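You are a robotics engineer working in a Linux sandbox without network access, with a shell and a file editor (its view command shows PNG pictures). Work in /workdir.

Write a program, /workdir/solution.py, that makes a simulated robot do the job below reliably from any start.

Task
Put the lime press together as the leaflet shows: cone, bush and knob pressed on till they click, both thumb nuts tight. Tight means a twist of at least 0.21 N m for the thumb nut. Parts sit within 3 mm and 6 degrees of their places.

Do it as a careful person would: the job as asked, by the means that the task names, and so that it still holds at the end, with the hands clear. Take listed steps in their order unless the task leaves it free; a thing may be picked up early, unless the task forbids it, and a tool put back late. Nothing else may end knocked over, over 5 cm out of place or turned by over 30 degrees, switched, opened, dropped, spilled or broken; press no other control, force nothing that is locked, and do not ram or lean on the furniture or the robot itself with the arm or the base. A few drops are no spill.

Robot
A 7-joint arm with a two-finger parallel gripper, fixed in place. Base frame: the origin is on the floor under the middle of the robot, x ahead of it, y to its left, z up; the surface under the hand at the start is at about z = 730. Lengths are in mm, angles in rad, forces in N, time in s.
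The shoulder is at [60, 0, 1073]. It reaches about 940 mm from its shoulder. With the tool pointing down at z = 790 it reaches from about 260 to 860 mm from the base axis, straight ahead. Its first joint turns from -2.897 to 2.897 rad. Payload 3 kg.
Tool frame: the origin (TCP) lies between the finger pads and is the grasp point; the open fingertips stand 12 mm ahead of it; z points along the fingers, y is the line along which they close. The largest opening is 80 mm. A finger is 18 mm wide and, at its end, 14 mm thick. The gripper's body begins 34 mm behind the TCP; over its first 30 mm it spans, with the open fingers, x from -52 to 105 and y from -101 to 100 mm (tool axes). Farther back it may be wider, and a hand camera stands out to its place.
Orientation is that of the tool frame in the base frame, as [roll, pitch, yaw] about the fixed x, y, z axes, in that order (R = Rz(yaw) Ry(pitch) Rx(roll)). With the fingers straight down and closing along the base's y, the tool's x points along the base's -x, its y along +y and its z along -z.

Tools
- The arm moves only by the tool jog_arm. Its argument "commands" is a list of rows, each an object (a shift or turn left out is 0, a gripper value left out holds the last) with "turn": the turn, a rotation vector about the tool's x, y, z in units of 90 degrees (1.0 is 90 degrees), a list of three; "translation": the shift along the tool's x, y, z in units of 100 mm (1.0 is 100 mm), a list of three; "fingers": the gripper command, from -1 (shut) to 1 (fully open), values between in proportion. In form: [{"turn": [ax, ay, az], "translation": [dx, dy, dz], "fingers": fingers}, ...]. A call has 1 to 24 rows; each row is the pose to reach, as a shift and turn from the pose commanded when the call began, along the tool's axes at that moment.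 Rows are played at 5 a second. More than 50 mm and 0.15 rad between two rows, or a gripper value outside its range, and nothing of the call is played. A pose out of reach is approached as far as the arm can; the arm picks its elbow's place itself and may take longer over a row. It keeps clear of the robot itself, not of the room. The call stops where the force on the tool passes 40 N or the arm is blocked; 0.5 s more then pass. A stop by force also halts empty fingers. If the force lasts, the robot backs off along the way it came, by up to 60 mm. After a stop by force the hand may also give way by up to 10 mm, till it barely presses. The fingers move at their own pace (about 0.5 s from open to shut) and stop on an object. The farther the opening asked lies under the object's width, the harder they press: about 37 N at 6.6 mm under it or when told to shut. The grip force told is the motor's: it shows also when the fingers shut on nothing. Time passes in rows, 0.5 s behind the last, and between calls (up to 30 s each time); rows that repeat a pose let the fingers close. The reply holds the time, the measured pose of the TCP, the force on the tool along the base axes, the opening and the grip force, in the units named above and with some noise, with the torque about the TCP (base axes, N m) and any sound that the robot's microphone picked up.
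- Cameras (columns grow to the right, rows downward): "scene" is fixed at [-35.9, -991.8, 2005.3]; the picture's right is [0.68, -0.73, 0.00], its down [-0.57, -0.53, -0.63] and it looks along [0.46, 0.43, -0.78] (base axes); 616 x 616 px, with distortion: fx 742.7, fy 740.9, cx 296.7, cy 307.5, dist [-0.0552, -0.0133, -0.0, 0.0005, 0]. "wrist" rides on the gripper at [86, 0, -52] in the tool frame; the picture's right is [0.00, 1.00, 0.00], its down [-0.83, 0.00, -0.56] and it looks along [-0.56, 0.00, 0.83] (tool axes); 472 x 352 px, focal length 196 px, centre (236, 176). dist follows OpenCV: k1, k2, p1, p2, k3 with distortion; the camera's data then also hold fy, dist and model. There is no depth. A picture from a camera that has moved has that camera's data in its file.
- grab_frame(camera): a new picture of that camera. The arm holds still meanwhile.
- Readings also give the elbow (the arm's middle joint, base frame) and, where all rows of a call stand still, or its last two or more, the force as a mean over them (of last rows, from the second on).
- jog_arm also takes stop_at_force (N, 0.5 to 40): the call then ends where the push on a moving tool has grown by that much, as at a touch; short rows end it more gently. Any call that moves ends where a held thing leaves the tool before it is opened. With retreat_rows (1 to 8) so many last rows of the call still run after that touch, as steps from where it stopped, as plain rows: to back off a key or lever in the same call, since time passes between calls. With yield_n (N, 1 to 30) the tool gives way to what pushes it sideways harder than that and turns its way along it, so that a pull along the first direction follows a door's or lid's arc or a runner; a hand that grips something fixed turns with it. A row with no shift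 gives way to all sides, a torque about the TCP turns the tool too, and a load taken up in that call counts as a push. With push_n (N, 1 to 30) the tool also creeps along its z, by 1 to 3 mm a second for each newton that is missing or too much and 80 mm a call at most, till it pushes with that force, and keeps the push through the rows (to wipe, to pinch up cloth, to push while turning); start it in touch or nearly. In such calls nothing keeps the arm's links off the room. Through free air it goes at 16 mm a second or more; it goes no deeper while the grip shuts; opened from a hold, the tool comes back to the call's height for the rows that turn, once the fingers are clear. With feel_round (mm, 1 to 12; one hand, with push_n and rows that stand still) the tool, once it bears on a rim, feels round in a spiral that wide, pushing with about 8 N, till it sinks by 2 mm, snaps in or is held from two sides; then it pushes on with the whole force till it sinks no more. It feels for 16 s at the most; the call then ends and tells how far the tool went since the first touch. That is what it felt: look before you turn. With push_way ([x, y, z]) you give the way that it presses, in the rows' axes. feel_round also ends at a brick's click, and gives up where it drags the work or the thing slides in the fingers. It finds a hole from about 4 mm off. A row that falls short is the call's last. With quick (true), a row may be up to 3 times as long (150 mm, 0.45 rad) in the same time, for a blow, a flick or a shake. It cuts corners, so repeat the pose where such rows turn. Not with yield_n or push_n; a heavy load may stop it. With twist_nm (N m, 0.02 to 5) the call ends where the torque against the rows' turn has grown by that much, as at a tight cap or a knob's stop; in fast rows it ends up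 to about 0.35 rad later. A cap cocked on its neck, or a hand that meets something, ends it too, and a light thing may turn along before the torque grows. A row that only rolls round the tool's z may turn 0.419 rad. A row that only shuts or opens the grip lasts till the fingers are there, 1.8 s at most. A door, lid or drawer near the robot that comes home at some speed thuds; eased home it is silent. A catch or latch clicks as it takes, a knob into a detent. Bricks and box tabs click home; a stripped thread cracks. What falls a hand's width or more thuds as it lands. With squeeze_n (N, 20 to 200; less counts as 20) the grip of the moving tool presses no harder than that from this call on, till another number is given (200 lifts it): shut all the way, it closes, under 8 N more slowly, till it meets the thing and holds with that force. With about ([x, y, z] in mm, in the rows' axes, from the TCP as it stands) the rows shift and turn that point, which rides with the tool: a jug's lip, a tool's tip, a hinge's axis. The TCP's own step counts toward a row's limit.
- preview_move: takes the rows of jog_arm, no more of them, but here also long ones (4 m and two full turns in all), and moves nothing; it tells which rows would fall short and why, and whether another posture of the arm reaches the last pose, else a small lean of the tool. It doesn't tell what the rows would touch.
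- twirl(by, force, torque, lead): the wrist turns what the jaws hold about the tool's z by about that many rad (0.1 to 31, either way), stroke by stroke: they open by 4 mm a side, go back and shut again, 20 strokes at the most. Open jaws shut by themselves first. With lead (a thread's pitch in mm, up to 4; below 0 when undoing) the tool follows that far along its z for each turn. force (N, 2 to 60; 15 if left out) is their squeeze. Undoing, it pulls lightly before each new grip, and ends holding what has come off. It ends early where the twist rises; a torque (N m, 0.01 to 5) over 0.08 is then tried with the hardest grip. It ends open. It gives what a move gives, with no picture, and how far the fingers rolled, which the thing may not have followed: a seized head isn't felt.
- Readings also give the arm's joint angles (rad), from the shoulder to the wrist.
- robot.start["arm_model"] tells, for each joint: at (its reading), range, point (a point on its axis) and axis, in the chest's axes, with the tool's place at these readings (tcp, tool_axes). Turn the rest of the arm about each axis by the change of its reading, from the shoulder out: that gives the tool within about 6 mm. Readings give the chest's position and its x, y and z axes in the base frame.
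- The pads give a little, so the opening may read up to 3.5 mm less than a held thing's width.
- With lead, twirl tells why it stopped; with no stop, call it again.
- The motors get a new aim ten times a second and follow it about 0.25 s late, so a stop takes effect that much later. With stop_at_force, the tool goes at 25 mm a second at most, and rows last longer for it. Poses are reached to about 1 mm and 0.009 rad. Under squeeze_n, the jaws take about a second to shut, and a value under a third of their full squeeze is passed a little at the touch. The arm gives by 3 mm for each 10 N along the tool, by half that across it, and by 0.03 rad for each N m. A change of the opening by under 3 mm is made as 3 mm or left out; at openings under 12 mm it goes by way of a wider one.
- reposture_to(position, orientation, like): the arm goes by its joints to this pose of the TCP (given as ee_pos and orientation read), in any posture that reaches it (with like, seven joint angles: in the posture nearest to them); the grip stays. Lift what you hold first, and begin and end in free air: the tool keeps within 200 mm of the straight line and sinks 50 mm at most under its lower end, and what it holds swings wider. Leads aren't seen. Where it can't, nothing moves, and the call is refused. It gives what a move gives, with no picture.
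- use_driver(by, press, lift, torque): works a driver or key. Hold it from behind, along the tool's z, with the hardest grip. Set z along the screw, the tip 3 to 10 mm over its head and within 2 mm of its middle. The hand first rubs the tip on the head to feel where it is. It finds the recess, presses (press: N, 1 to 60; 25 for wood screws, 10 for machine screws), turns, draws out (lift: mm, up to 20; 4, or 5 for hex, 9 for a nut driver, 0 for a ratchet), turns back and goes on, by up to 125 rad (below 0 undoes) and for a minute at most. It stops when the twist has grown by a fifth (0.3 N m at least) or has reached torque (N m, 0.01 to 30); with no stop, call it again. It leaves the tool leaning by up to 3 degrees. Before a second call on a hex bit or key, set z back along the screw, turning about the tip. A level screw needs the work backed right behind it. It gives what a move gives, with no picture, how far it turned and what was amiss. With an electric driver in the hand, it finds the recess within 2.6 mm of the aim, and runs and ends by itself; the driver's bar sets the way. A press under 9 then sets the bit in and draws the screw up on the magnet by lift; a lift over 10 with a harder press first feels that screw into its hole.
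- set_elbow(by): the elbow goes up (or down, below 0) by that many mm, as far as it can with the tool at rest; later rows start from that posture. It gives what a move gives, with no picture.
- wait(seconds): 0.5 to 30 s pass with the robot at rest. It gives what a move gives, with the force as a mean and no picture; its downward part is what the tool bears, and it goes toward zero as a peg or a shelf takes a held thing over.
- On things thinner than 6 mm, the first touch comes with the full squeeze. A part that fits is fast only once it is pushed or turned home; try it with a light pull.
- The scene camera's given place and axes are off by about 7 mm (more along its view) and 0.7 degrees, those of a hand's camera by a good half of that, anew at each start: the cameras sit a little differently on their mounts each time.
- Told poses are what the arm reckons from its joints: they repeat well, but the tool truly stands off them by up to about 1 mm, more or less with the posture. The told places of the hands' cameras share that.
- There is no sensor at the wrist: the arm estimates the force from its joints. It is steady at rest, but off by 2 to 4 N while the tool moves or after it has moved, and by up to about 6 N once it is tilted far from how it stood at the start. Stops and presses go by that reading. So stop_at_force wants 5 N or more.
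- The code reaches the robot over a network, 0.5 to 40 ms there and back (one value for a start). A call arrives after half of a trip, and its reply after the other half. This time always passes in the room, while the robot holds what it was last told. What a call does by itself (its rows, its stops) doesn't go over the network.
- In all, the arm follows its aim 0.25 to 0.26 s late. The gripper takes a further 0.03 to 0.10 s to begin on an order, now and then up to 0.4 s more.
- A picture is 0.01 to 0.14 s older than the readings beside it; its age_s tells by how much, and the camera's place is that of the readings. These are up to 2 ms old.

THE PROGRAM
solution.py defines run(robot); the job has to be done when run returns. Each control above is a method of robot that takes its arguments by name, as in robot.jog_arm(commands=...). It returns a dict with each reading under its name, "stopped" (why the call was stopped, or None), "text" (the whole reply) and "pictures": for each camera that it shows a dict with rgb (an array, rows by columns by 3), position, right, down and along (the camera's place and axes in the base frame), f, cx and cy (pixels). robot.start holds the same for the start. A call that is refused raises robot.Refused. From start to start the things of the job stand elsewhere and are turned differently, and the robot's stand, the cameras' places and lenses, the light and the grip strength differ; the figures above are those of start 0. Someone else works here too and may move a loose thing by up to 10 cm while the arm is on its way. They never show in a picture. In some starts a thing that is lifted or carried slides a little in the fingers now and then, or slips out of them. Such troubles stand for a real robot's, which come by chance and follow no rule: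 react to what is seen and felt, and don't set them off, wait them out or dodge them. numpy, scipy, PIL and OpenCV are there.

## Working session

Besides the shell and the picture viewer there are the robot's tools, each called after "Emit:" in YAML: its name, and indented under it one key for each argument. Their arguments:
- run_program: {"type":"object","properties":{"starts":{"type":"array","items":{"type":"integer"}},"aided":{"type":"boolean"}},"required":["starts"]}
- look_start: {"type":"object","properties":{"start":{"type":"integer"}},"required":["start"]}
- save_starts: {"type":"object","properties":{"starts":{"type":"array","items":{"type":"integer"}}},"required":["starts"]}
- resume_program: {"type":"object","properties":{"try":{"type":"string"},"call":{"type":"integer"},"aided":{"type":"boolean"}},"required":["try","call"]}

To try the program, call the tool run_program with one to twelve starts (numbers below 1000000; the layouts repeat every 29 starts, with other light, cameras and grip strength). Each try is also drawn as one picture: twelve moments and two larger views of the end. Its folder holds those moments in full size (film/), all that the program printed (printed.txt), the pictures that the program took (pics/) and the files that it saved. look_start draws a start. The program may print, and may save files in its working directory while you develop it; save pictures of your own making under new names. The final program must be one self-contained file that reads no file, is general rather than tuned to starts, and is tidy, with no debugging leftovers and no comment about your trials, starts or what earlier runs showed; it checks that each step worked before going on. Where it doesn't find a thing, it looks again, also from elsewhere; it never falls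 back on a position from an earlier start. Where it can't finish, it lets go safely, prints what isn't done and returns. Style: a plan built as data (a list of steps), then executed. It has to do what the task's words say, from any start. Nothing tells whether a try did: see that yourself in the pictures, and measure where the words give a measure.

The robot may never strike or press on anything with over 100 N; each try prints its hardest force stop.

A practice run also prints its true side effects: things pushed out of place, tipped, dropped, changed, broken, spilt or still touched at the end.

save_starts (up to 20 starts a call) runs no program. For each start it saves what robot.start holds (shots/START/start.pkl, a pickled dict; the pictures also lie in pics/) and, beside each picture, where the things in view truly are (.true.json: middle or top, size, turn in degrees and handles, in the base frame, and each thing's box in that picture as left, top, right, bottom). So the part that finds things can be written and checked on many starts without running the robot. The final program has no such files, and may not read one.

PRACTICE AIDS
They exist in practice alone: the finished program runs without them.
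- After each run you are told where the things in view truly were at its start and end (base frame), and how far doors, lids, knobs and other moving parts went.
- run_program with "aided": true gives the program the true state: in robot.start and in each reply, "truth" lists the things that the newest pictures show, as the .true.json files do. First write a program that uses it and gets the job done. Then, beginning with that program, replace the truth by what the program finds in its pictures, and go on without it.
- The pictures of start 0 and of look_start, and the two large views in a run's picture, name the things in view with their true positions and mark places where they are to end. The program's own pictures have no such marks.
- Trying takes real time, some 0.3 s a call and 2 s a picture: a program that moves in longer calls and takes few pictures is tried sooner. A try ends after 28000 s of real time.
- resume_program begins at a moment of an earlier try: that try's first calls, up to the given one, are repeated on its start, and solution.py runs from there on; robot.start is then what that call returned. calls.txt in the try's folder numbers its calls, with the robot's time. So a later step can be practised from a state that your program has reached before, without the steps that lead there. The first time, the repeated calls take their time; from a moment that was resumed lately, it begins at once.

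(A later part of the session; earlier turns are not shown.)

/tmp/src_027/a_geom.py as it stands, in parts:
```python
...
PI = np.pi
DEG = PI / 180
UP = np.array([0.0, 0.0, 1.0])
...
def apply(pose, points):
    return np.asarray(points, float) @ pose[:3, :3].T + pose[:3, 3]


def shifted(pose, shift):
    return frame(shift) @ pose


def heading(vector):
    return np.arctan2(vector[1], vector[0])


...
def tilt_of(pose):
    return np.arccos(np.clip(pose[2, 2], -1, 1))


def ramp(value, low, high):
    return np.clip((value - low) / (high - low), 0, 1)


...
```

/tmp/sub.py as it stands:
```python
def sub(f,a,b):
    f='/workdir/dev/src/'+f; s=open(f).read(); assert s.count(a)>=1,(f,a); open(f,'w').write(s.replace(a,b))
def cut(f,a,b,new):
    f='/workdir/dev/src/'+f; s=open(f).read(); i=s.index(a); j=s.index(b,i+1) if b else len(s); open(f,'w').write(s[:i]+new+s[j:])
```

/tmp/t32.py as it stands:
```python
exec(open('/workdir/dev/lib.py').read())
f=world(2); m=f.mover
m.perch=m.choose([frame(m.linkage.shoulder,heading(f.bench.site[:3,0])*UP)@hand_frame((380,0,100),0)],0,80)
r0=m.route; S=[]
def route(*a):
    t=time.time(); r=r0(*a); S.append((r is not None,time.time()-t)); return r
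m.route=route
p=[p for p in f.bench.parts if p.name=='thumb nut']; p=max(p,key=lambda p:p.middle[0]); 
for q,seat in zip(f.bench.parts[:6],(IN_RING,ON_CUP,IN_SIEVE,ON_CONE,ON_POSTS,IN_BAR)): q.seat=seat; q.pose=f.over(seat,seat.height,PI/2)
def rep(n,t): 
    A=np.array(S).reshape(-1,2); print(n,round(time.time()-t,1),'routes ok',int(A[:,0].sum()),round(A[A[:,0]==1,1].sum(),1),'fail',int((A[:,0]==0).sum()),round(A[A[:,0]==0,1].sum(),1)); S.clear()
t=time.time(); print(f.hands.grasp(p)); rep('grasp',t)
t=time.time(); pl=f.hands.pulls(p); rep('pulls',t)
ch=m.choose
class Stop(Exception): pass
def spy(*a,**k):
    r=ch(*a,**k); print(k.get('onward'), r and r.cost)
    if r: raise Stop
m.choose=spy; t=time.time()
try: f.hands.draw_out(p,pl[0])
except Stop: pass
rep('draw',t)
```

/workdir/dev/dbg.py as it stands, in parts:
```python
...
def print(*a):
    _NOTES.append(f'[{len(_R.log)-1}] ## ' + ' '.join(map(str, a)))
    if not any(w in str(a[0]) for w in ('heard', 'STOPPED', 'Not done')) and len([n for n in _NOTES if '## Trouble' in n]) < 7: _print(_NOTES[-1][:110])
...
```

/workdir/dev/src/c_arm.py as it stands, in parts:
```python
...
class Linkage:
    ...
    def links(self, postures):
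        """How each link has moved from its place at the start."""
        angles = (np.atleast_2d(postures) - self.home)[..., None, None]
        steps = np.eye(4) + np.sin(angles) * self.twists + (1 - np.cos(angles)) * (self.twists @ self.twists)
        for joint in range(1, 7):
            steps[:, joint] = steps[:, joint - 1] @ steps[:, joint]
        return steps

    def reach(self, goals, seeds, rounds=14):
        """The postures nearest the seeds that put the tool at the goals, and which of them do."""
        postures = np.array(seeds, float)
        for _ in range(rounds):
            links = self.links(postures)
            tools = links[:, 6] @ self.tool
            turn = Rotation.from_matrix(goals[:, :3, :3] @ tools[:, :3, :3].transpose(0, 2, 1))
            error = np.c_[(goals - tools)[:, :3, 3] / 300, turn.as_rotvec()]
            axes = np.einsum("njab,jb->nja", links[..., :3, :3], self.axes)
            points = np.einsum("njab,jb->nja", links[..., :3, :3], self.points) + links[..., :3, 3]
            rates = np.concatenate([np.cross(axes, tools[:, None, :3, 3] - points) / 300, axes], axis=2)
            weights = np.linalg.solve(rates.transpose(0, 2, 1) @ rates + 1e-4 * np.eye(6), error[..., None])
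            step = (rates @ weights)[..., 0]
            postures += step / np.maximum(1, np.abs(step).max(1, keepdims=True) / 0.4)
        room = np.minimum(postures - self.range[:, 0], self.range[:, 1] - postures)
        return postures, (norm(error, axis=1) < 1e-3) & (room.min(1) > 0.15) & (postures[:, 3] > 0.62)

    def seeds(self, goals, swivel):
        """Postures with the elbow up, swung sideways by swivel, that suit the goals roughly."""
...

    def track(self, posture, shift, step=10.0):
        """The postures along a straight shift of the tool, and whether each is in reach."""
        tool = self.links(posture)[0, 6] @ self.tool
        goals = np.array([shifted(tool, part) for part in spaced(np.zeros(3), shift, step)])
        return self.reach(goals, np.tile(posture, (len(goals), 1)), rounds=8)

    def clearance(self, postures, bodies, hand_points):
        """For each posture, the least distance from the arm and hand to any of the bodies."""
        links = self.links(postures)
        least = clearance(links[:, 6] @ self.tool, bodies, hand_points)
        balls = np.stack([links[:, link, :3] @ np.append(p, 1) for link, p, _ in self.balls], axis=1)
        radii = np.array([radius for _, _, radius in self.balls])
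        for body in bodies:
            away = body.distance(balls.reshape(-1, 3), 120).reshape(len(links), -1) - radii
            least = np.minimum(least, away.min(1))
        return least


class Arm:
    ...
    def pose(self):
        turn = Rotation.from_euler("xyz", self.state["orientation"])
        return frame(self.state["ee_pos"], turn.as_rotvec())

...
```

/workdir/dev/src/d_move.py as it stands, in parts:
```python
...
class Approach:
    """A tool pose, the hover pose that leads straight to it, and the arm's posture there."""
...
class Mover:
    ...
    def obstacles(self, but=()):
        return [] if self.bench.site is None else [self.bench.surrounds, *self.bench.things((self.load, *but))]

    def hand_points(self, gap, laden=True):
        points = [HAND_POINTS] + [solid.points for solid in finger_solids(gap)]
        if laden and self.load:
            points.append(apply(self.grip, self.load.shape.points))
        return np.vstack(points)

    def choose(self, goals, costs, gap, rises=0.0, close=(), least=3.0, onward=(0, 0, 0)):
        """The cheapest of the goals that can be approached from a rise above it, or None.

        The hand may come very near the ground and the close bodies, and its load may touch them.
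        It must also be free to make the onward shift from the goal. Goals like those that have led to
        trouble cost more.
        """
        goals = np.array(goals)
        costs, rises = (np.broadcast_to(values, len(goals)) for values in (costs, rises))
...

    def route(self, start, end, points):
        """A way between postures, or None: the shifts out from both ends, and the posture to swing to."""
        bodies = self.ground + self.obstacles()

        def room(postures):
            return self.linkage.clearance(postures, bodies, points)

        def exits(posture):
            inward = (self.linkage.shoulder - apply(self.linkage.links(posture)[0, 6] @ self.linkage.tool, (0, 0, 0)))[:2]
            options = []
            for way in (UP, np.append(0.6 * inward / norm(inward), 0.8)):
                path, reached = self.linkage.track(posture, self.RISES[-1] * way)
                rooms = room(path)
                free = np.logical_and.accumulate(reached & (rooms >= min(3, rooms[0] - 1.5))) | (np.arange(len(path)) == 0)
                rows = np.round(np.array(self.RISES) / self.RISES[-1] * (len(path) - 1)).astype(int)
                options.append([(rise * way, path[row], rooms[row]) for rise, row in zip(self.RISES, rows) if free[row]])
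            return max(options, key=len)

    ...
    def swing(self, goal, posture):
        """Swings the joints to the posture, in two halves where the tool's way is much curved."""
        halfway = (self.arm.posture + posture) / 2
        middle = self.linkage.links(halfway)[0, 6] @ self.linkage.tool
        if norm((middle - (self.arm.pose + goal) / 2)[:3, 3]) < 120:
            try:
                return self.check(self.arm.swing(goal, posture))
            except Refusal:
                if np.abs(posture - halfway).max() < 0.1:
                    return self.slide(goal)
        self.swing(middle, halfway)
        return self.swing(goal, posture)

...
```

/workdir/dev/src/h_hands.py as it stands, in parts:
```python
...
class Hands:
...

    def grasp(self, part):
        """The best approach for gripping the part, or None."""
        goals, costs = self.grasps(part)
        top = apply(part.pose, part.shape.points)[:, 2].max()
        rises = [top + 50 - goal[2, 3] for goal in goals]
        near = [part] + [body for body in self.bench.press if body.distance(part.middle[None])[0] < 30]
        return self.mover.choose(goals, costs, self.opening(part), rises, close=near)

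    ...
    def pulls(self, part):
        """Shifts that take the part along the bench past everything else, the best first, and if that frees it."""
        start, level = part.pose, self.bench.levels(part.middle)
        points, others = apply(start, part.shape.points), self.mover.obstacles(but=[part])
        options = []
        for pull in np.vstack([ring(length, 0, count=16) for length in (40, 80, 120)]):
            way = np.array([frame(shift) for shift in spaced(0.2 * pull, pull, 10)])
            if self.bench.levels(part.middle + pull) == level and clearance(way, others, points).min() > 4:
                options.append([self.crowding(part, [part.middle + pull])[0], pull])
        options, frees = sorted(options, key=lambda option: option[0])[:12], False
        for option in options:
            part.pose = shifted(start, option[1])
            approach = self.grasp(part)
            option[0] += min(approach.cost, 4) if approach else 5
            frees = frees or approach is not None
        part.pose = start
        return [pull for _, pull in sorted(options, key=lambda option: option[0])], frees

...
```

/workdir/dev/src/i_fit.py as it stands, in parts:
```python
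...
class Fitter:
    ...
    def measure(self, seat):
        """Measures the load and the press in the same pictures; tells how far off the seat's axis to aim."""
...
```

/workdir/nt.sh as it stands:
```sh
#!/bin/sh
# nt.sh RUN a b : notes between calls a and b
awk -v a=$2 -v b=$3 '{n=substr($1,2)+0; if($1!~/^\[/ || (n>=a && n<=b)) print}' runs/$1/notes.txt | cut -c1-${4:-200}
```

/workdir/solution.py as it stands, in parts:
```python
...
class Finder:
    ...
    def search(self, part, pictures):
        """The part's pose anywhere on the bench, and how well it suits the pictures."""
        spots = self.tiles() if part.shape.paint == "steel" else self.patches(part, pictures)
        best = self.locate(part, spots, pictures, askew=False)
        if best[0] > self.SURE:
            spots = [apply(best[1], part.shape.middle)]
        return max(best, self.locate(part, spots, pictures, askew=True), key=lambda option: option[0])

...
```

```bash
cd /workdir && cat > /tmp/t33.py <<'EOF'
exec(open('/tmp/t32.py').read().split("t=time.time(); print(f.hands.grasp")[0])
class Stop(Exception): pass
n=[0]
def route(s,e,pts):
    r=r0(s,e,pts)
    if r is None and s is m.perch.posture:
        B=m.ground+m.obstacles(); T=m.linkage.links(e)[0,6]@m.linkage.tool
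        print('end',e.round(2),T[:3,3].round(),'lean',round((PI-tilt_of(T))/DEG),'dir',round(heading(T[:3,2])/DEG))
        for way in (UP,np.array([-.6,0,.8])):
            p,ok=m.linkage.track(e,300*way); print('   ',ok[::3].astype(int),m.linkage.clearance(p,B,pts)[::3].round(), p[np.argmin(ok)].round(2))
        print('    swing',m.linkage.clearance(np.linspace(e,s,12),B,pts).round(), s.round(2))
        n[0]+=1
        if n[0]>6: raise Stop
    return r
m.route=route
try: f.hands.pulls(p)
except Stop: pass
EOF
OMP_NUM_THREADS=1 OPENBLAS_NUM_THREADS=1 python3 /tmp/t33.py
```

```text
end [-0.25  0.78  0.12  1.61  0.22  0.81 -1.89] [740. -72. 809.] lean 14 dir 90
    [1 1 1 1 1 1 1 1 1 1 1] [ 4. -0. 21. 25. 29. 38. 58. 60. 60. 60. 60.] [-0.25  0.78  0.12  1.61  0.22  0.81 -1.89]
    [1 1 1 1 1 1 1 1 1] [ 4. -0. 26. 26. 31. 52. 60. 60. 60.] [-0.25  0.78  0.12  1.61  0.22  0.81 -1.89]
    swing [ 4.  6. 12. 30. 60. 60. 60. 60. 60. 60. 60. 60.] [ 0.   -0.57 -0.    2.36 -0.    1.35  0.  ]
end [-0.51  0.84  0.42  1.61 -0.1   0.8  -1.71] [740. -72. 808.] lean 14 dir 90
    [1 1 1 1 1 1 1 1 1 1 1] [ 4. -0. 21. 25. 29. 38. 58. 60. 60. 60. 60.] [-0.51  0.84  0.42  1.61 -0.1   0.8  -1.71]
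    [1 1 1 1 1 1 1 1 1] [ 4. -0. 26. 26. 31. 52. 60. 60. 60.] [-0.51  0.84  0.42  1.61 -0.1   0.8  -1.71]
    swing [ 4.  2. 17. 24. 47. 60. 60. 60. 60. 60. 60. 60.] [ 0.   -0.57 -0.    2.36 -0.    1.35  0.  ]
end [-0.01  0.79 -0.17  1.59  0.49  0.86 -2.04] [740. -72. 809.] lean 14 dir 90
    [1 1 1 1 1 1 1 1 1 1 1] [ 4. -0. 21. 25. 29. 38. 58. 60. 60. 60. 60.] [-0.01  0.79 -0.17  1.59  0.49  0.86 -2.04]
    [1 1 1 1 1 1 1 1 1] [ 4. -0. 26. 26. 31. 52. 60. 60. 60.] [-0.01  0.79 -0.17  1.59  0.49  0.86 -2.04]
    swing [ 4.  8.  8. 29. 60. 60. 60. 60. 60. 60. 60. 60.] [ 0.   -0.57 -0.    2.36 -0.    1.35  0.  ]
end [-0.68  0.91  0.63  1.6  -0.34  0.83 -1.57] [740. -72. 809.] lean 14 dir 90
    [1 1 1 1 1 1 1 1 1 1 1] [ 4. -0. 21. 25. 29. 38. 58. 60. 60. 60. 60.] [-0.68  0.91  0.63  1.6  -0.34  0.83 -1.57]
    [1 1 1 1 1 1 1 1 1] [ 4. -0. 26. 26. 31. 52. 60. 60. 60.] [-0.68  0.91  0.63  1.6  -0.34  0.83 -1.57]
    swing [ 4. -1. 12. 15. 31. 60. 60. 60. 60. 60. 60. 60.] [ 0.   -0.57 -0.    2.36 -0.    1.35  0.  ]
end [ 0.16  0.83 -0.38  1.58  0.68  0.92 -2.13] [740. -72. 808.] lean 14 dir 90
    [1 1 1 1 1 1 1 1 1 1 1] [ 4. -0. 21. 25. 29. 38. 58. 60. 60. 60. 60.] [ 0.16  0.83 -0.38  1.58  0.68  0.92 -2.13]
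    [1 1 1 1 1 1 1 1 1] [ 4. -0. 26. 26. 31. 52. 60. 60. 60.] [ 0.16  0.83 -0.38  1.58  0.68  0.92 -2.13]
    swing [ 4.  6.  7. 23. 52. 60. 60. 60. 60. 60. 60. 60.] [ 0.   -0.57 -0.    2.36 -0.    1.35  0.  ]
end [-0.31  0.91  0.2   1.6  -0.3   0.17  0.06] [823. -87. 809.] lean 28 dir 0
    [1 1 1 1 1 1 1 1 1 1 1] [ 9.  6. 23. 30. 32. 41. 58. 60. 60. 60. 60.] [-0.31  0.91  0.2   1.6  -0.3   0.17  0.06]
    [1 1 1 1 1 1 1 1 1] [ 9. -5. -5.  7. 18. 32. 57. 60. 60.] [-0.31  0.91  0.2   1.6  -0.3   0.17  0.06]
    swing [ 9.  9. 19. 23. 57. 60. 60. 60. 60. 60. 60. 60.] [ 0.   -0.57 -0.    2.36 -0.    1.35  0.  ]
end [-0.42  0.93  0.31  1.58 -0.56  0.21  0.23] [823. -87. 808.] lean 28 dir 0
    [1 1 1 1 1 1 1 1 1 1 1] [ 9.  6. 23. 30. 32. 41. 58. 60. 60. 60. 60.] [-0.42  0.93  0.31  1.58 -0.56  0.21  0.23]
    [1 1 1 1 1 1 1 1 1] [ 9. -5. -5.  7. 18. 32. 57. 60. 60.] [-0.42  0.93  0.31  1.58 -0.56  0.21  0.23]
    swing [ 9.  7. 18. 22. 51. 60. 60. 60. 60. 60. 60. 60.] [ 0.   -0.57 -0.    2.36 -0.    1.35  0.  ]
```

```bash
cd /workdir && cat > /tmp/e4.py <<'EOF'
exec(open('/workdir/dev/sub.py').read())
cut('d_move.py','    def choose(self','    def route(self','''    def choose(self, goals, costs, gap, rises=0.0, close=(), least=3.0, onward=(0, 0, 0), limit=np.inf):
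        """The cheapest of the goals that can be approached from a rise above it, or None.

        The hand may come very near the ground and the close bodies, and its load may touch them.
        It must also be free to make the onward shift from the goal. Goals like those that have led to
        trouble cost more.
        """
        goals = np.array(goals)
        costs, rises = (np.broadcast_to(values, len(goals)) for values in (costs, rises))
        for failure in self.failures:
            costs = costs + np.exp(-np.square((goals - failure) / (0.6, 0.6, 0.6, 30)).sum((1, 2)))
        starts = [self.perch.posture, self.arm.posture] if self.perch else [self.arm.posture]
        hand, laden = self.hand_points(gap, laden=False), self.hand_points(gap)
        checks = (self.obstacles(but=close), laden), (close, hand), (self.ground, hand)

        def penalty(measure, batch):
            room, near, above = (measure(batch, *check) for check in checks)
            fits = (room >= least) & (np.minimum(near, above) >= 0.8)
            return np.where(fits, 1.2 * ramp(room, 18, 3) ** 2 + 0.5 * ramp(near, 12, 1) ** 2, np.inf)

        best, shut_in = Approach(None, None, None, limit), set()
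        for batch in np.array_split(np.argsort(costs), len(goals) // 32 + 1):
            if costs[batch[0]] > best.cost - 0.05:
                break
            batch = batch[costs[batch] + penalty(clearance, goals[batch]) < best.cost]
            if not len(batch):
                continue
            batch, swivels = (grid.ravel() for grid in np.meshgrid(batch, self.SWIVELS))
            postures, reached = self.linkage.reach(goals[batch], self.linkage.seeds(goals[batch], swivels))
            efforts = costs[batch] + 0.3 * np.abs(swivels) + 0.03 * norm(postures - self.arm.posture, axis=1)
            bounds = np.where(reached, efforts + penalty(self.linkage.clearance, postures), np.inf)
            for i in np.argsort(bounds):
                if bounds[i] >= best.cost - 0.05 or batch[i] in shut_in:
                    continue
                goal, rise = goals[batch[i]], rises[batch[i]] * UP
                (up, can_rise), (on, can_shift) = (self.linkage.track(postures[i], way) for way in (rise, onward))
                total = efforts[i] + penalty(self.linkage.clearance, np.vstack([up, on])).max()
                if total < best.cost and can_rise.all() and can_shift.all():
                    if any(self.route(start, up[-1], laden) for start in starts):
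                        best = Approach(goal, shifted(goal, rise), up[-1], total)
                    else:
                        shut_in.add(batch[i])
        return best if best.goal is not None else None

''')
sub('d_move.py','''            inward = (self.linkage.shoulder - apply(self.linkage.links(posture)[0, 6] @ self.linkage.tool, (0, 0, 0)))[:2]
''','''            inward = (self.linkage.shoulder - self.linkage.pose(posture)[:3, 3])[:2]
''')
sub('d_move.py','''                free = np.logical_and.accumulate(reached & (rooms >= min(3, rooms[0] - 1.5))) | (np.arange(len(path)) == 0)
                rows = np.round(np.array(self.RISES) / self.RISES[-1] * (len(path) - 1)).astype(int)
                options.append([(rise * way, path[row], rooms[row]) for rise, row in zip(self.RISES, rows) if free[row]])
''','''                free = reached & (rooms >= min(3, rooms[0] - 1.5))
                options.append([(rise * way, path[rise // 10], rooms[rise // 10])
                                for rise in self.RISES if free[1:rise // 10 + 1].all()])
''')
sub('d_move.py','self.linkage.links(halfway)[0, 6] @ self.linkage.tool','self.linkage.pose(halfway)')
cut('c_arm.py','    def track(self','    def clearance(self','''    def track(self, posture, shift):
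        """The postures at every 10 mm of a straight shift of the tool, and whether each is in reach."""
        tool, parts = self.pose(posture), np.linspace(np.zeros(3), shift, int(norm(shift) / 10 + 0.9) + 1)
        goals = np.array([shifted(tool, part) for part in parts])
        return self.reach(goals, np.tile(posture, (len(goals), 1)), rounds=8)

''')
sub('c_arm.py','''    def reach(self, goals''','''    def pose(self, posture):
        return self.links(posture)[0, 6] @ self.tool

    def reach(self, goals''')
sub('h_hands.py','def grasp(self, part):','def grasp(self, part, limit=np.inf):')
sub('h_hands.py','rises, close=near)','rises, close=near, limit=limit)')
sub('h_hands.py','''            approach = self.grasp(part)
            option[0] += min(approach.cost, 4) if approach else 5
''','''            approach = self.grasp(part, limit=4)
            option[0] += approach.cost if approach else 5
''')
EOF
python3 /tmp/e4.py; OMP_NUM_THREADS=1 OPENBLAS_NUM_THREADS=1 python3 /tmp/t32.py; OMP_NUM_THREADS=1 OPENBLAS_NUM_THREADS=1 python3 /tmp/t13.py 25 0 9 15 ; ./build.sh
```

```text
None
grasp 3.7 routes ok 0 0.0 fail 0 0.0
pulls 57.0 routes ok 13 15.2 fail 10 15.6
[-110.87  -45.92    0.  ] 3.0657336052714355
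draw 3.7 routes ok 1 0.6 fail 0 0.0
25:  cross bar [  36. -326.] t0 NONE DRAW c0.9 ->  cross bar [   5. -252.] t0 c0.1 l0  bush [-219. -126.] t90 c4.2 l21  thumb nut [ 117. -145.] t0 NONE DRAW c2.1 ->  thumb nut [   6. -191.] t0 c0.3 l0  thumb nut [-212.  -41.] t36 c2.4 l7 [73s]
0:  cross bar [  41. -209.] t0 c0.9 l0  bush [-254.  -71.] t180 c15.5 l21  thumb nut [   0. -406.] t0 c3.3 l28 [7s]
9:  cup [121.   0.] t0 c2.9 l7  plunger [123. 321.] t0 c2.3 l14  cross bar [  26. -117.] t0 NONE DRAW c1.6 ->  cross bar [  26. -237.] t0 c0.3 l0  bush [-250. -101.] t180 c15.5 l21  thumb nut [  67. -376.] t0 c3.7 l42 [23s]
15:  cross bar [  92. -261.] t0 NONE DRAW c1.0 ->  cross bar [ -19. -307.] t0 c0.1 l0  thumb nut [-211.  153.] t48 c1.2 l48 [14s]
1708 solution.py
```

Emit:
run_program:
  starts: [0,25,9,15,19,1]
  aided: true

```text
start 0: the program ran to its end; ended at 986 s after 407 calls; force stops 0; side effects: none; picture: runs/030_start0/film.png
truly, at the start (base frame, mm): steel juice cup middle [790.0, 101.0, 772.0], turned -76.0 degrees; pip sieve middle [501.0, -40.0, 754.0], turned -179.0 degrees; plunger middle [785.0, -29.0, 804.0], turned 93.0 degrees; cross bar middle [723.0, -309.0, 748.0], turned 86.0 degrees; ribbed cone middle [569.0, 231.0, 760.0], turned 178.0 degrees; guide bush middle [428.0, -171.0, 740.0], turned -152.0 degrees; thumb nut middle [549.0, -474.0, 750.0], turned -176.0 degrees; thumb nut middle [682.0, -506.0, 750.0], turned -124.0 degrees; push knob middle [518.0, -400.0, 757.0], turned -106.0 degrees
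truly, at the end (base frame, mm): steel juice cup middle [680.0, -101.0, 786.0], turned -140.0 degrees; pip sieve middle [681.0, -101.0, 820.0], turned -150.0 degrees; plunger middle [681.0, -100.0, 884.0], turned 91.0 degrees; cross bar middle [681.0, -101.0, 898.0], turned 89.0 degrees; guide bush middle [681.0, -101.0, 905.0], turned 165.0 degrees; thumb nut middle [679.0, -169.0, 912.0], turned -174.0 degrees; thumb nut middle [681.0, -33.0, 912.0], turned -88.0 degrees; push knob middle [681.0, -100.0, 952.0], turned -78.0 degrees
[36] ## Trouble: the cup isn't where it was
[407] ## The lime press is put together.

start 25: the program ran to its end; ended at 1204 s after 520 calls; force stops 0; side effects: none; picture: runs/030_start25/film.png
truly, at the start (base frame, mm): steel juice cup middle [765.0, 327.0, 772.0], turned 156.0 degrees; pip sieve middle [562.0, 88.0, 754.0], turned -29.0 degrees; plunger middle [786.0, 151.0, 804.0], turned 71.0 degrees; cross bar middle [768.0, -376.0, 748.0], turned -156.0 degrees; ribbed cone middle [661.0, 332.0, 760.0], turned 79.0 degrees; guide bush middle [513.0, -176.0, 744.0], turned 87.0 degrees; thumb nut middle [520.0, -91.0, 742.0], turned -95.0 degrees; thumb nut middle [849.0, -195.0, 750.0], turned 67.0 degrees; push knob middle [574.0, -384.0, 757.0], turned -15.0 degrees; press stand middle [732.0, -50.0, 829.0], turned -90.0 degrees; white board middle [712.0, -50.0, 742.0], turned -90.0 degrees
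truly, at the end (base frame, mm): steel juice cup middle [732.0, -50.0, 786.0], turned 142.0 degrees; pip sieve middle [731.0, -51.0, 820.0], turned -121.0 degrees; plunger middle [732.0, -51.0, 884.0], turned 56.0 degrees; cross bar middle [732.0, -51.0, 898.0], turned -90.0 degrees; guide bush middle [732.0, -51.0, 905.0], turned -61.0 degrees; thumb nut middle [731.0, -119.0, 912.0], turned -148.0 degrees; thumb nut middle [732.0, 17.0, 912.0], turned 101.0 degrees; push knob middle [732.0, -51.0, 952.0], turned 15.0 degrees
[309] ## Trouble: there is no free way for the arm
[519] ## The lime press is put together.

start 9: the program ran to its end; ended at 977 s after 452 calls; force stops 0; side effects: none; picture: runs/030_start9/film.png
truly, at the start (base frame, mm): steel juice cup middle [803.0, -150.0, 772.0], turned 176.0 degrees; pip sieve middle [611.0, 145.0, 754.0], turned 145.0 degrees; plunger middle [805.0, 171.0, 804.0], turned 36.0 degrees; cross bar middle [708.0, -267.0, 748.0], turned -179.0 degrees; ribbed cone middle [499.0, -38.0, 760.0], turned -134.0 degrees; guide bush middle [432.0, -251.0, 740.0], turned -137.0 degrees; thumb nut middle [541.0, -291.0, 750.0], turned -95.0 degrees; thumb nut middle [749.0, -526.0, 750.0], turned -131.0 degrees; push knob middle [590.0, -373.0, 757.0], turned -20.0 degrees
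truly, at the end (base frame, mm): steel juice cup middle [682.0, -150.0, 786.0], turned 130.0 degrees; pip sieve middle [682.0, -151.0, 820.0], turned 100.0 degrees; plunger middle [682.0, -151.0, 884.0], turned 4.0 degrees; cross bar middle [682.0, -151.0, 898.0], turned 90.0 degrees; guide bush middle [682.0, -151.0, 905.0], turned -104.0 degrees; thumb nut middle [681.0, -218.0, 912.0], turned -153.0 degrees; thumb nut middle [682.0, -82.0, 912.0], turned 129.0 degrees; push knob middle [682.0, -151.0, 952.0], turned -6.0 degrees
[452] ## The lime press is put together.

start 15: the program ran to its end; ended at 930 s after 397 calls; force stops 0; side effects: none; picture: runs/030_start15/film.png
truly, at the start (base frame, mm): steel juice cup middle [785.0, 207.0, 772.0], turned 74.0 degrees; pip sieve middle [622.0, 152.0, 754.0], turned -15.0 degrees; plunger middle [710.0, 254.0, 804.0], turned 5.0 degrees; cross bar middle [774.0, -261.0, 748.0], turned 61.0 degrees; ribbed cone middle [554.0, 25.0, 760.0], turned -3.0 degrees; guide bush middle [584.0, -109.0, 752.0], turned -88.0 degrees; thumb nut middle [471.0, 153.0, 743.0], turned 103.0 degrees; thumb nut middle [675.0, -206.0, 750.0], turned 64.0 degrees; push knob middle [527.0, -362.0, 757.0], turned 124.0 degrees; press stand middle [682.0, 0.0, 829.0], turned -90.0 degrees; white board middle [662.0, 0.0, 742.0], turned -90.0 degrees
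truly, at the end (base frame, mm): steel juice cup middle [683.0, 1.0, 786.0], turned 14.0 degrees; pip sieve middle [684.0, 0.0, 820.0], turned -75.0 degrees; plunger middle [683.0, 0.0, 884.0], turned -10.0 degrees; cross bar middle [683.0, 0.0, 898.0], turned 90.0 degrees; guide bush middle [683.0, 0.0, 905.0], turned -59.0 degrees; thumb nut middle [683.0, 68.0, 912.0], turned 37.0 degrees; thumb nut middle [682.0, -68.0, 912.0], turned 38.0 degrees; push knob middle [683.0, 0.0, 952.0], turned 170.0 degrees
[397] ## The lime press is put together.

start 19: the program ran to its end; ended at 967 s after 446 calls; force stops 0; side effects: none; picture: runs/030_start19/film.png
truly, at the start (base frame, mm): steel juice cup middle [757.0, 336.0, 772.0], turned -40.0 degrees; pip sieve middle [546.0, -152.0, 754.0], turned -67.0 degrees; plunger middle [729.0, 132.0, 804.0], turned -134.0 degrees; cross bar middle [661.0, -292.0, 748.0], turned 60.0 degrees; ribbed cone middle [539.0, 111.0, 760.0], turned 55.0 degrees; guide bush middle [542.0, 8.0, 752.0], turned -26.0 degrees; thumb nut middle [470.0, -37.0, 742.0], turned 116.0 degrees; thumb nut middle [806.0, -362.0, 750.0], turned 170.0 degrees; push knob middle [623.0, -458.0, 757.0], turned -96.0 degrees; press stand middle [682.0, -50.0, 829.0], turned -90.0 degrees; white board middle [662.0, -50.0, 742.0], turned -90.0 degrees
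truly, at the end (base frame, mm): steel juice cup middle [683.0, -51.0, 786.0], turned -54.0 degrees; pip sieve middle [684.0, -51.0, 820.0], turned -82.0 degrees; plunger middle [683.0, -51.0, 884.0], turned -148.0 degrees; cross bar middle [683.0, -51.0, 898.0], turned 90.0 degrees; guide bush middle [683.0, -51.0, 905.0], turned 52.0 degrees; thumb nut middle [683.0, -118.0, 912.0], turned 34.0 degrees; thumb nut middle [682.0, 18.0, 912.0], turned -179.0 degrees; push knob middle [683.0, -51.0, 952.0], turned -130.0 degrees
[190] ## Trouble: the bush slipped out of the fingers
[446] ## The lime press is put together.

start 1: the program ran to its end; ended at 954 s after 426 calls; force stops 0; side effects: none; picture: runs/030_start1/film.png
truly, at the start (base frame, mm): steel juice cup middle [523.0, 636.0, 772.0], turned -64.0 degrees; pip sieve middle [407.0, 498.0, 754.0], turned -163.0 degrees; plunger middle [373.0, 697.0, 804.0], turned 172.0 degrees; cross bar middle [755.0, 328.0, 748.0], turned -26.0 degrees; ribbed cone middle [368.0, 395.0, 760.0], turned -153.0 degrees; guide bush middle [672.0, 176.0, 752.0], turned 149.0 degrees; thumb nut middle [572.0, 291.0, 750.0], turned -132.0 degrees; thumb nut middle [877.0, 223.0, 750.0], turned -86.0 degrees; push knob middle [790.0, 118.0, 757.0], turned 155.0 degrees; press stand middle [588.0, 447.0, 829.0], turned -45.0 degrees; white board middle [574.0, 433.0, 742.0], turned -45.0 degrees
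truly, at the end (base frame, mm): steel juice cup middle [588.0, 447.0, 786.0], turned -123.0 degrees; pip sieve middle [588.0, 446.0, 820.0], turned -163.0 degrees; plunger middle [589.0, 447.0, 884.0], turned 142.0 degrees; cross bar middle [588.0, 447.0, 898.0], turned -45.0 degrees; guide bush middle [588.0, 447.0, 905.0], turned -100.0 degrees; thumb nut middle [636.0, 399.0, 912.0], turned -129.0 degrees; thumb nut middle [540.0, 495.0, 912.0], turned -68.0 degrees; push knob middle [589.0, 447.0, 952.0], turned -175.0 degrees
[200] ## Trouble: the bush slipped out of the fingers
[265] ## Trouble: the thumb nut slipped out of the fingers
[426] ## The lime press is put together.
```

```bash
cd /workdir && cp solution.py /workdir/dev/sol_030.py && cat > dg.py <<'EOF'
#!/usr/bin/env python3
import sys,glob,re
for d in sorted(glob.glob(f'/workdir/runs/{sys.argv[1]}*')):
    try: N=open(d+'/notes.txt').read().split('\n')
    except Exception: continue
    print('==',d[14:],N[-2]); ins=[]
    for l in N:
        t=l.split('] ',1)[-1]; w=t.split()
        if not w: continue
        show=False
        if w[0]=='##': show='heard snap' not in t and 'put together' not in t
        elif w[0] in('grip','review','track','stock','stage','draw','drawn','pushed'): show=True
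        elif w[0]=='insert': show=float(re.search(r'short by (\S+)',t)[1])>2.5
        elif w[0] in('inspect','find'):
            m=re.match(r'\S+ (.*?) (\d\.\d+) \[(.*?)\] t(\d+) \(true \[(.*?)\] t(\S+)\)',t)
            if m:
                e=sum((float(a)-float(b))**2 for a,b in zip(m[3].split(),m[5].split(',')))**.5
                show=float(m[2])<.42 or e>(3 if w[0]=='inspect' else 8) or abs(float(m[4])-float(m[6]))>12
            else: show=float(re.search(r' (\d\.\d+) ',t+' ')[1])<.42 if re.search(r' (\d\.\d+) ',t+' ') else True
        elif w[0]=='hover': show=float(w[1])<.4
        elif w[0]=='mate': show=float(w[1])<.35
        elif w[0]=='sits':
            a,b=map(float,re.search(r'\[(.*?)\]',t)[1].split()); show=a<.4 or a<.8*b
        elif w[0]=='proof': show='torque' not in t
        elif w[0]=='after': show='False' in t
        elif w[0] in('Traceback',): show=True
        if show: print('  ',re.sub(r'\s+',' ',l)[:int(sys.argv[2]) if sys.argv[2:] else 170])
EOF
chmod +x dg.py; ./dg.py 030
```

```text
== 030_start0 cpu 125 pics 112 calls 408
   [36] hover 0.14 [-2.03 -0.28 0. ] cost 0.19 lean 0
   [36] ## Trouble: the cup isn't where it was
   [47] stock 0.68 0.7 [-0.18 0.74]
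   [51] inspect cup 0.24 [764.4 89.6 785.2] t133 (true [763.0, 149.0, 772.0] t0)
   [63] grip [0.59 0.58 0.66 0.64 0.21 0.22] [-0.19 0. 46.17 -0.11] [-0.28 0.07 45.5 0.14]
   [214] grip [0.65 0.63 0.73 0.73] [ -3.59 0. -3.8 -151.98] [ -3.75 -0.04 -4.39 -152.36]
   [215] stage [533.28 116.17 759.59] cost 5.85 tilt 98
   [300] ## [300] STOPPED jog_arm: stopped in row 3: the torque grew by the amount asked; the commanded pose is now the measured one F=[-0.4, -1.6, -0.6] p=[679.1, -168.9, 9
   [306] track [0.72 0.72] [-1.22 -1.26] -0.83 rough [-1.39 -1.27] [ 680.47 -100.85]
   [315] hover 0.27 [-1.05 0.51 0. ] cost 3.35 lean 28
   [320] grip [0.09 0.07 0.17 0.17 0.05] [ 7.47 0. 15.01 27.79] [ 8.77 -0. 17.48 27.76]
   [321] grip [0.2 0.13 0.16 0.04 0.05] [ 8.77 -0. 17.48 27.76] [ 9.18 0. 17.26 27.76]
   [321] stage [ 530.94 -248.54 762.05] cost 1.07 tilt 0
   [363] ## [363] STOPPED jog_arm: stopped in row 8: the torque grew by the amount asked; the commanded pose is now the measured one F=[-1.6, -1.6, -1.3] p=[681.5, -33.5, 91
== 030_start1 cpu 127 pics 114 calls 427
   [40] grip [0.61 0.55 0.63 0.35 0.23 0.22] [-0.12 0. 46.08 -0.11] [-0.49 -0.03 46.54 0.33]
   [72] grip [0.49 0.5 0.56 0.35] [ 0.07 0. 21.49 0.11] [ 0.26 -0.13 20.02 2.45]
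   [101] grip [0.47 0.53 0.58 0.58 0.58 0.09 0.01] [ 0.27 0. 17.13 -0.11] [ 0.52 0.01 15.91 -0.09]
   [200] ## [200] STOPPED reposture_to: the held thing left the tool; the commanded pose is now the measured one F=[-1.5, 3.1, -0.6] p=[671.4, 190.9, 832.6]
   [200] ## Trouble: the bush slipped out of the fingers
   [209] stock 0.63 0.65 [0.23 0.41]
   [263] grip [0.72 0.73 0.82 0.01 0.02] [ 0.26 0. 14.64 0. ] [ 0.13 0.1 13.34 0.16]
   [264] ## [264] heard thud in jog_arm
   [265] ## [265] STOPPED reposture_to: the held thing left the tool; the commanded pose is now the measured one F=[-2.1, -0.8, 0.4] p=[571.9, 290.8, 845.7]
   [265] ## Trouble: the thumb nut slipped out of the fingers
   [274] stock 0.64 0.67 [0.88 0.45]
   [286] grip [0.55 0.57 0.64 0.03 0.04] [-0.09 0. 14.15 0.11] [-0.04 0.01 13.09 -0.29]
   [311] ## [311] STOPPED jog_arm: stopped in row 7: the torque grew by the amount asked; the commanded pose is now the measured one F=[0.4, 0.8, 1.2] p=[635.8, 397.4, 916.9
   [331] grip [0.22 0.17 0.23 0.16 0.03] [ 5.86 -0. 15.88 20.91] [ 5.29 0.1 14.45 20.84]
   [332] grip [0.27 0.17 0.23 0.15 0.03] [ 5.29 0.1 14.45 20.84] [ 5.27 0.01 14.46 20.84]
   [332] stage [355.15 510.61 757.89] cost 1.05 tilt 0
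   [356] insert [ 0.45 -0.08] short by 4.4 [-1.6, -1.2, 0.8]
   [357] pushed 3.4 [-4.0, -1.2, 6.6]
   [361] insert [-1.18 -0.04] short by 3.0 [-2.2, -1.4, 0.3]
   [362] pushed -0.4 [-6.4, -3.5, 7.7]
   [381] ## [381] STOPPED jog_arm: stopped in row 7: the torque grew by the amount asked; the commanded pose is now the measured one F=[-1.9, -1.5, 0.0] p=[539.4, 494.9, 916
== 030_start15 cpu 135 pics 105 calls 398
   [41] grip [0.49 0.53 0.6 0.36 0.2 0.18] [ 0.27 0. 46.4 -0.11] [ 0.35 -0.01 45.23 0.61]
   [74] grip [0.43 0.51 0.56 0.28] [-0.24 0. 21.75 0.23] [ 0.26 0.06 20.64 -0.04]
   [80] mate 0.31 [-0.35 0.95]
   [165] draw [-110.87 -45.92 0. ] [ 0.82 -0.25 -1.61] [-1.0, -0.5, 1.2]
   [167] drawn [1.6, 0.3, 6.3] [ 652.2 -328.7 766.2] None
   [258] insert [-0.39 0.17] short by 4.1 [-3.3, -1.9, 7.3]
   [259] pushed 3.3 [-4.5, -2.8, 7.9]
   [263] insert [-0.14 0.24] short by 4.4 [-2.1, -0.1, 2.6]
   [264] pushed 4.0 [-4.9, -1.0, 8.3]
   [268] insert [0.82 0.22] short by 5.1 [-0.6, -0.7, 2.6]
   [269] pushed 5.0 [-2.6, -0.3, 9.5]
   [291] ## [291] STOPPED jog_arm: stopped in row 3: the torque grew by the amount asked; the commanded pose is now the measured one F=[-1.5, 0.7, 2.4] p=[682.1, -69.0, 919.
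   [310] stage [533.72 209.46 757.73] cost 0.83 tilt 4
   [333] insert [ 0.1 -0.27] short by 3.9 [-1.5, -0.7, 0.8]
   [334] pushed -0.2 [-5.0, 0.5, 7.9]
   [353] ## [353] STOPPED jog_arm: stopped in row 3: the torque grew by the amount asked; the commanded pose is now the measured one F=[0.6, 0.1, 0.9] p=[682.7, 67.7, 920.2]
   [371] grip [0.43 0.34 0.36 0.36 0. 0.02] [-0.29 -0. 20.6 0. ] [-0.63 -0.06 20.6 0. ]
== 030_start19 cpu 138 pics 119 calls 447
   [47] grip [0.64 0.58 0.65 0.63 0.21 0.25] [-1.5 -0.18 46.04 0.11] [-0.86 -0.13 45.63 0.21]
   [70] grip [0.35 0.45 0.5 0.29] [-0.06 0. 21.84 0.23] [-0.41 -0.1 20.23 0.87]
   [97] grip [0.51 0.59 0.62 0.63 0.05 0.05 0.02] [ 0.15 -0. 17.25 0.11] [ 0.02 0. 15.33 0.28]
   [190] ## [190] STOPPED jog_arm: stopped in row 4: the held thing left the tool; the commanded pose is now the measured one F=[-1.2, 0.7, -1.9] p=[542.5, 8.5, 795.1]
   [190] ## Trouble: the bush slipped out of the fingers
   [199] stock 0.7 0.69 [-0.12 0.11]
   [252] grip [0.42 0.56 0.62 0.35 0.02] [ 5.43 0. 19.81 26.96] [ 4.67 -0.04 18.3 26.82]
   [253] stage [536.22 157.97 760.94] cost 0.39 tilt 0
   [295] ## [295] STOPPED jog_arm: stopped in row 2: the torque grew by the amount asked; the commanded pose is now the measured one F=[1.0, 1.4, 0.7] p=[683.0, -118.7, 918.
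   [316] stage [653.81 191.12 757.15] cost 1.0 tilt 0
   [340] insert [ 0.32 -0.14] short by 5.5 [0.2, 0.0, -1.0]
   [341] pushed 4.9 [1.9, -0.2, 7.2]
   [364] ## [364] STOPPED jog_arm: stopped in row 2: the torque grew by the amount asked; the commanded pose is now the measured one F=[2.1, -0.1, -0.2] p=[682.3, 18.1, 917.
   [385] stage [533.21 163.95 765.15] cost 1.08 tilt 0
   [404] grip [0.29 0.63 0.61 0.62 0.63 0. ] [-0.57 0. 21.18 0.17] [-2.88 -0.14 26.82 -0.6 ]
   [408] grip [0.34 0.64 0.71 0.71 0.71 0.35] [-2.88 -0.14 26.82 -0.6 ] [-2.86 -0.08 31.67 -0.66]
   [410] insert [ 2.8 -0.71] short by 8.1 [1.1, -0.3, -0.6]
   [411] pushed 8.0 [-0.1, -0.1, 7.2]
   [415] insert [ 2.28 -0.81] short by 7.9 [1.3, 1.0, 0.1]
   [416] pushed 7.8 [0.7, -0.6, 6.8]
   [420] insert [ 3.17 -1.23] short by 7.9 [1.2, 0.5, 1.0]
   [421] pushed 7.8 [1.6, 0.1, 7.2]
   [425] insert [ 1.32 -0.4 ] short by 6.1 [0.6, -0.4, 0.0]
   [426] pushed -0.9 [-4.3, 2.3, 7.0]
== 030_start25 cpu 548 pics 138 calls 520
   [27] find sieve 0.5 [561.8 88.4 757. ] t174 (true [562.0, 88.0, 754.0] t0)
   [77] insert [-1.37 -1.86] short by 7.0 [0.1, 0.3, 1.7]
   [78] pushed 6.5 [-1.3, 0.1, 7.9]
   [80] grip [0.42 0.36 0.4 0.4 ] [-1.25 0.51 21.34 0.17] [-0.03 0.39 21.33 0.17]
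   [82] insert [-1.44 -1.89] short by 5.7 [0.2, -0.5, 0.3]
   [83] pushed 4.0 [0.2, 1.6, 7.4]
   [85] grip [0.27 0.5 0.34 0.34] [-0.03 0.39 21.33 0.17] [ 3.95 0.1 18.77 11.08]
   [87] insert [-2.35 -2.55] short by 4.9 [-1.7, 3.1, 1.8]
   [88] pushed 3.5 [-0.9, 3.8, 7.8]
   [92] insert [-1.02 -0.76] short by 4.2 [0.3, 0.6, 3.2]
   [93] pushed 3.3 [2.5, 0.9, 6.3]
   [97] insert [-2.53 0.07] short by 3.8 [2.3, 2.5, 3.7]
   [98] pushed 3.9 [3.4, 2.3, 7.9]
   [102] insert [-1.26 -1.25] short by 3.8 [-1.5, 1.7, 2.9]
   [103] pushed 3.4 [-0.3, 4.4, 6.9]
   [107] insert [-3.59 -0.64] short by 4.9 [0.5, 0.6, 2.5]
   [108] pushed 3.1 [1.2, 2.2, 7.4]
   [112] insert [-0.01 -0.73] short by 3.4 [2.2, 2.8, 3.9]
   [113] pushed 2.9 [2.4, 1.9, 7.6]
   [162] sits cone [0.5 0.63] [-0.7 0.08 0. ] [-1.19 0.03 2.31] [730.5 -50.5 842.8] t5 (true [731.0, -50.0, 840.0] t0)
   [198] draw [ 0. 80. 0.] [ 0.87 -0.03 -1.26] [1.1, -1.0, 1.3]
   [200] drawn [-1.0, -4.0, 7.9] [ 746.2 -308.9 766.5] None
   [243] stage [580.91 156.49 761.7 ] cost 2.51 tilt 12
   [308] grip [0.39 0.37 0.41 0.41 0.41] [-12.99 0. 12.81 -55.46] [-11.32 0.01 12.31 -56.02]
   [309] stage [610.93 155.3 758.77] cost 0.75 tilt 0
   [309] ## Trouble: there is no free way for the arm
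   [311] stage [610.88 155.27 758.77] cost 0.76 tilt 0
   [326] stock 0.63 0.62 [-0.33 0.36]
   [336] draw [ 0. 40. 0.] [ 0.46 -0.77 -0.04] [0.1, -0.7, 3.2]
   [338] drawn [1.8, 0.6, 2.7] [513.1 -50.3 756.6] None
   [343] inspect thumb nut 0.12 [520.1 -83.1 734.2] t69 (true [520.0, -91.0, 741.0] t32)
   [353] draw [ 0. 40. 0.] [ 0.21 -0.28 -1.63] [-0.8, 1.2, 2.9]
   [355] drawn [0.4, -1.0, 3.2] [512.9 -49.8 758.8] None
   [360] inspect thumb nut 0.12 [519.8 -83. 735.1] t67 (true [520.0, -90.0, 742.0] t30)
   [370] draw [ 0. 40. 0.] [ 0.84 0.25 -1.28] [0.5, 0.5, 4.0]
   [372] drawn [-0.4, -1.9, 1.3] [513.3 -48.9 758.5] None
   [377] inspect thumb nut 0.14 [518.8 -82.8 739. ] t138 (true [520.0, -89.0, 741.0] t33)
   [389] grip [0.41 0.24 0.36 0.03 0.04] [ -6.29 -0. 20.87 -33.01] [ -6.13 0.01 20.98 -33.01]
   [390] grip [0.42 0.25 0.36 0.03 0.04] [ -6.13 0.01 20.98 -33.01] [ -6.12 0.02 20.98 -33.01]
   [390] stage [ 582.34 -207.2 763.43] cost 0.78 tilt 0
   [431] ## [431] STOPPED jog_arm: stopped in row 7: the torque grew by the amount asked; the commanded pose is now the measured one F=[-1.1, 1.3, 1.5] p=[731.3, -118.9, 920
   [476] ## [476] STOPPED jog_arm: stopped in row 14: the torque grew by the amount asked; the commanded pose is now the measured one F=[-0.7, 0.6, 1.9] p=[732.3, 17.2, 921.
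== 030_start9 cpu 144 pics 119 calls 453
   [42] grip [0.48 0.54 0.62 0.24 0.23 0.26] [ 5.85 -0. 45.55 6.99] [ 6.16 -0.06 44.57 7.78]
   [43] stage [651.71 29.22 787.49] cost 1.86 tilt 0
   [92] grip [0.49 0.47 0.52 0.52] [ 0.4 0. 21.77 -0.11] [ 0.82 -0.02 20.88 0.02]
   [163] stage [621.81 149.37 846.33] cost 0.49 tilt 0
   [205] draw [ -0. -120. 0.] [ 0.19 -0.39 -1.98] [-2.0, 0.0, 3.5]
   [207] drawn [-0.6, 1.7, 5.2] [ 732.8 -384.5 766.9] None
   [255] stage [531.72 54.69 763.1 ] cost 7.13 tilt 106
   [340] ## [340] STOPPED jog_arm: stopped in row 7: the torque grew by the amount asked; the commanded pose is now the measured one F=[-0.7, 2.3, 1.6] p=[681.2, -219.1, 921
   [362] stage [561.57 62.25 760.63] cost 1.1 tilt 0
   [386] insert [ 0.04 -0.28] short by 3.5 [-0.8, 3.1, 6.8]
   [387] pushed -0.5 [-1.0, 4.6, 8.1]
   [406] ## [406] STOPPED jog_arm: stopped in row 8: the torque grew by the amount asked; the commanded pose is now the measured one F=[-0.3, 1.5, 1.4] p=[681.7, -83.2, 920.
```

```bash
cd /workdir && ./nt.sh 030_start25 296 392 | cut -c1-190; python3 rec.py runs/030_start0 1 3 313:322
```

```text
[299] inspect thumb nut 0.53 [ 849.4 -194.8  749.9] t0 (true [849.0, -195.0, 750.0] t0)
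[303] hover 0.66 [-0.79 -1.06  0.  ] cost 4.1 lean 56
[306] gap 28.8
[308] grip [0.39 0.37 0.41 0.41 0.41] [-12.99   0.    12.81 -55.46] [-11.32   0.01  12.31 -56.02]
[309] stage [610.93 155.3  758.77] cost 0.75 tilt 0
[309] ## Trouble: there is no free way for the arm
[311] stage [610.88 155.27 758.77] cost 0.76 tilt 0
[326] stock 0.63 0.62 [-0.33  0.36]
[330] inspect thumb nut 0.46 [519.8 -91.  740.8] t32 (true [520.0, -91.0, 742.0] t36)
[333] hover 0.46 [-0.32 -0.85  0.11] cost 0.75 lean 10
[336] draw [ 0. 40.  0.] [ 0.46 -0.77 -0.04] [0.1, -0.7, 3.2]
[337] pressing [-0.7, -1.4, 6.9] [513.2 -90.9 765.3]
[338] drawn [1.8, 0.6, 2.7] [513.1 -50.3 756.6] None
[343] inspect thumb nut 0.12 [520.1 -83.1 734.2] t69 (true [520.0, -91.0, 741.0] t32)
[343] find thumb nut 0.66 [519.8 -91.3 741.3] t32 (true [520.0, -91.0, 741.0] t32)
[347] inspect thumb nut 0.61 [519.7 -91.2 741. ] t31 (true [520.0, -91.0, 741.0] t32)
[350] hover 0.54 [-0.18 -0.47  0.07] cost 0.75 lean 10
[353] draw [ 0. 40.  0.] [ 0.21 -0.28 -1.63] [-0.8, 1.2, 2.9]
[354] pressing [-1.6, 0.2, 7.3] [513.6 -90.6 764.4]
[355] drawn [0.4, -1.0, 3.2] [512.9 -49.8 758.8] None
[360] inspect thumb nut 0.12 [519.8 -83.  735.1] t67 (true [520.0, -90.0, 742.0] t30)
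[360] find thumb nut 0.62 [520.  -90.6 741.2] t30 (true [520.0, -90.0, 742.0] t30)
[364] inspect thumb nut 0.61 [519.7 -90.6 741.3] t29 (true [520.0, -90.0, 742.0] t30)
[367] hover 0.5 [ 0.07 -0.48 -0.4 ] cost 0.74 lean 10
[370] draw [ 0. 40.  0.] [ 0.84  0.25 -1.28] [0.5, 0.5, 4.0]
[371] pressing [-0.4, 0.5, 6.9] [513.9 -89.3 764.4]
[372] drawn [-0.4, -1.9, 1.3] [513.3 -48.9 758.5] None
[377] inspect thumb nut 0.14 [518.8 -82.8 739. ] t138 (true [520.0, -89.0, 741.0] t33)
[377] find thumb nut 0.68 [519.7 -89.1 741.3] t33 (true [520.0, -89.0, 741.0] t33)
[381] inspect thumb nut 0.62 [519.5 -89.1 741.4] t33 (true [520.0, -89.0, 741.0] t33)
[384] hover 0.52 [0.3  0.33 0.85] cost 3.51 lean 0
[387] gap 28.8
[389] grip [0.41 0.24 0.36 0.03 0.04] [ -6.29  -0.    20.87 -33.01] [ -6.13   0.01  20.98 -33.01]
[390] grip [0.42 0.25 0.36 0.03 0.04] [ -6.13   0.01  20.98 -33.01] [ -6.12   0.02  20.98 -33.01]
[390] stage [ 582.34 -207.2   763.43] cost 0.78 tilt 0
cpu 548 pics 138 calls 520
```

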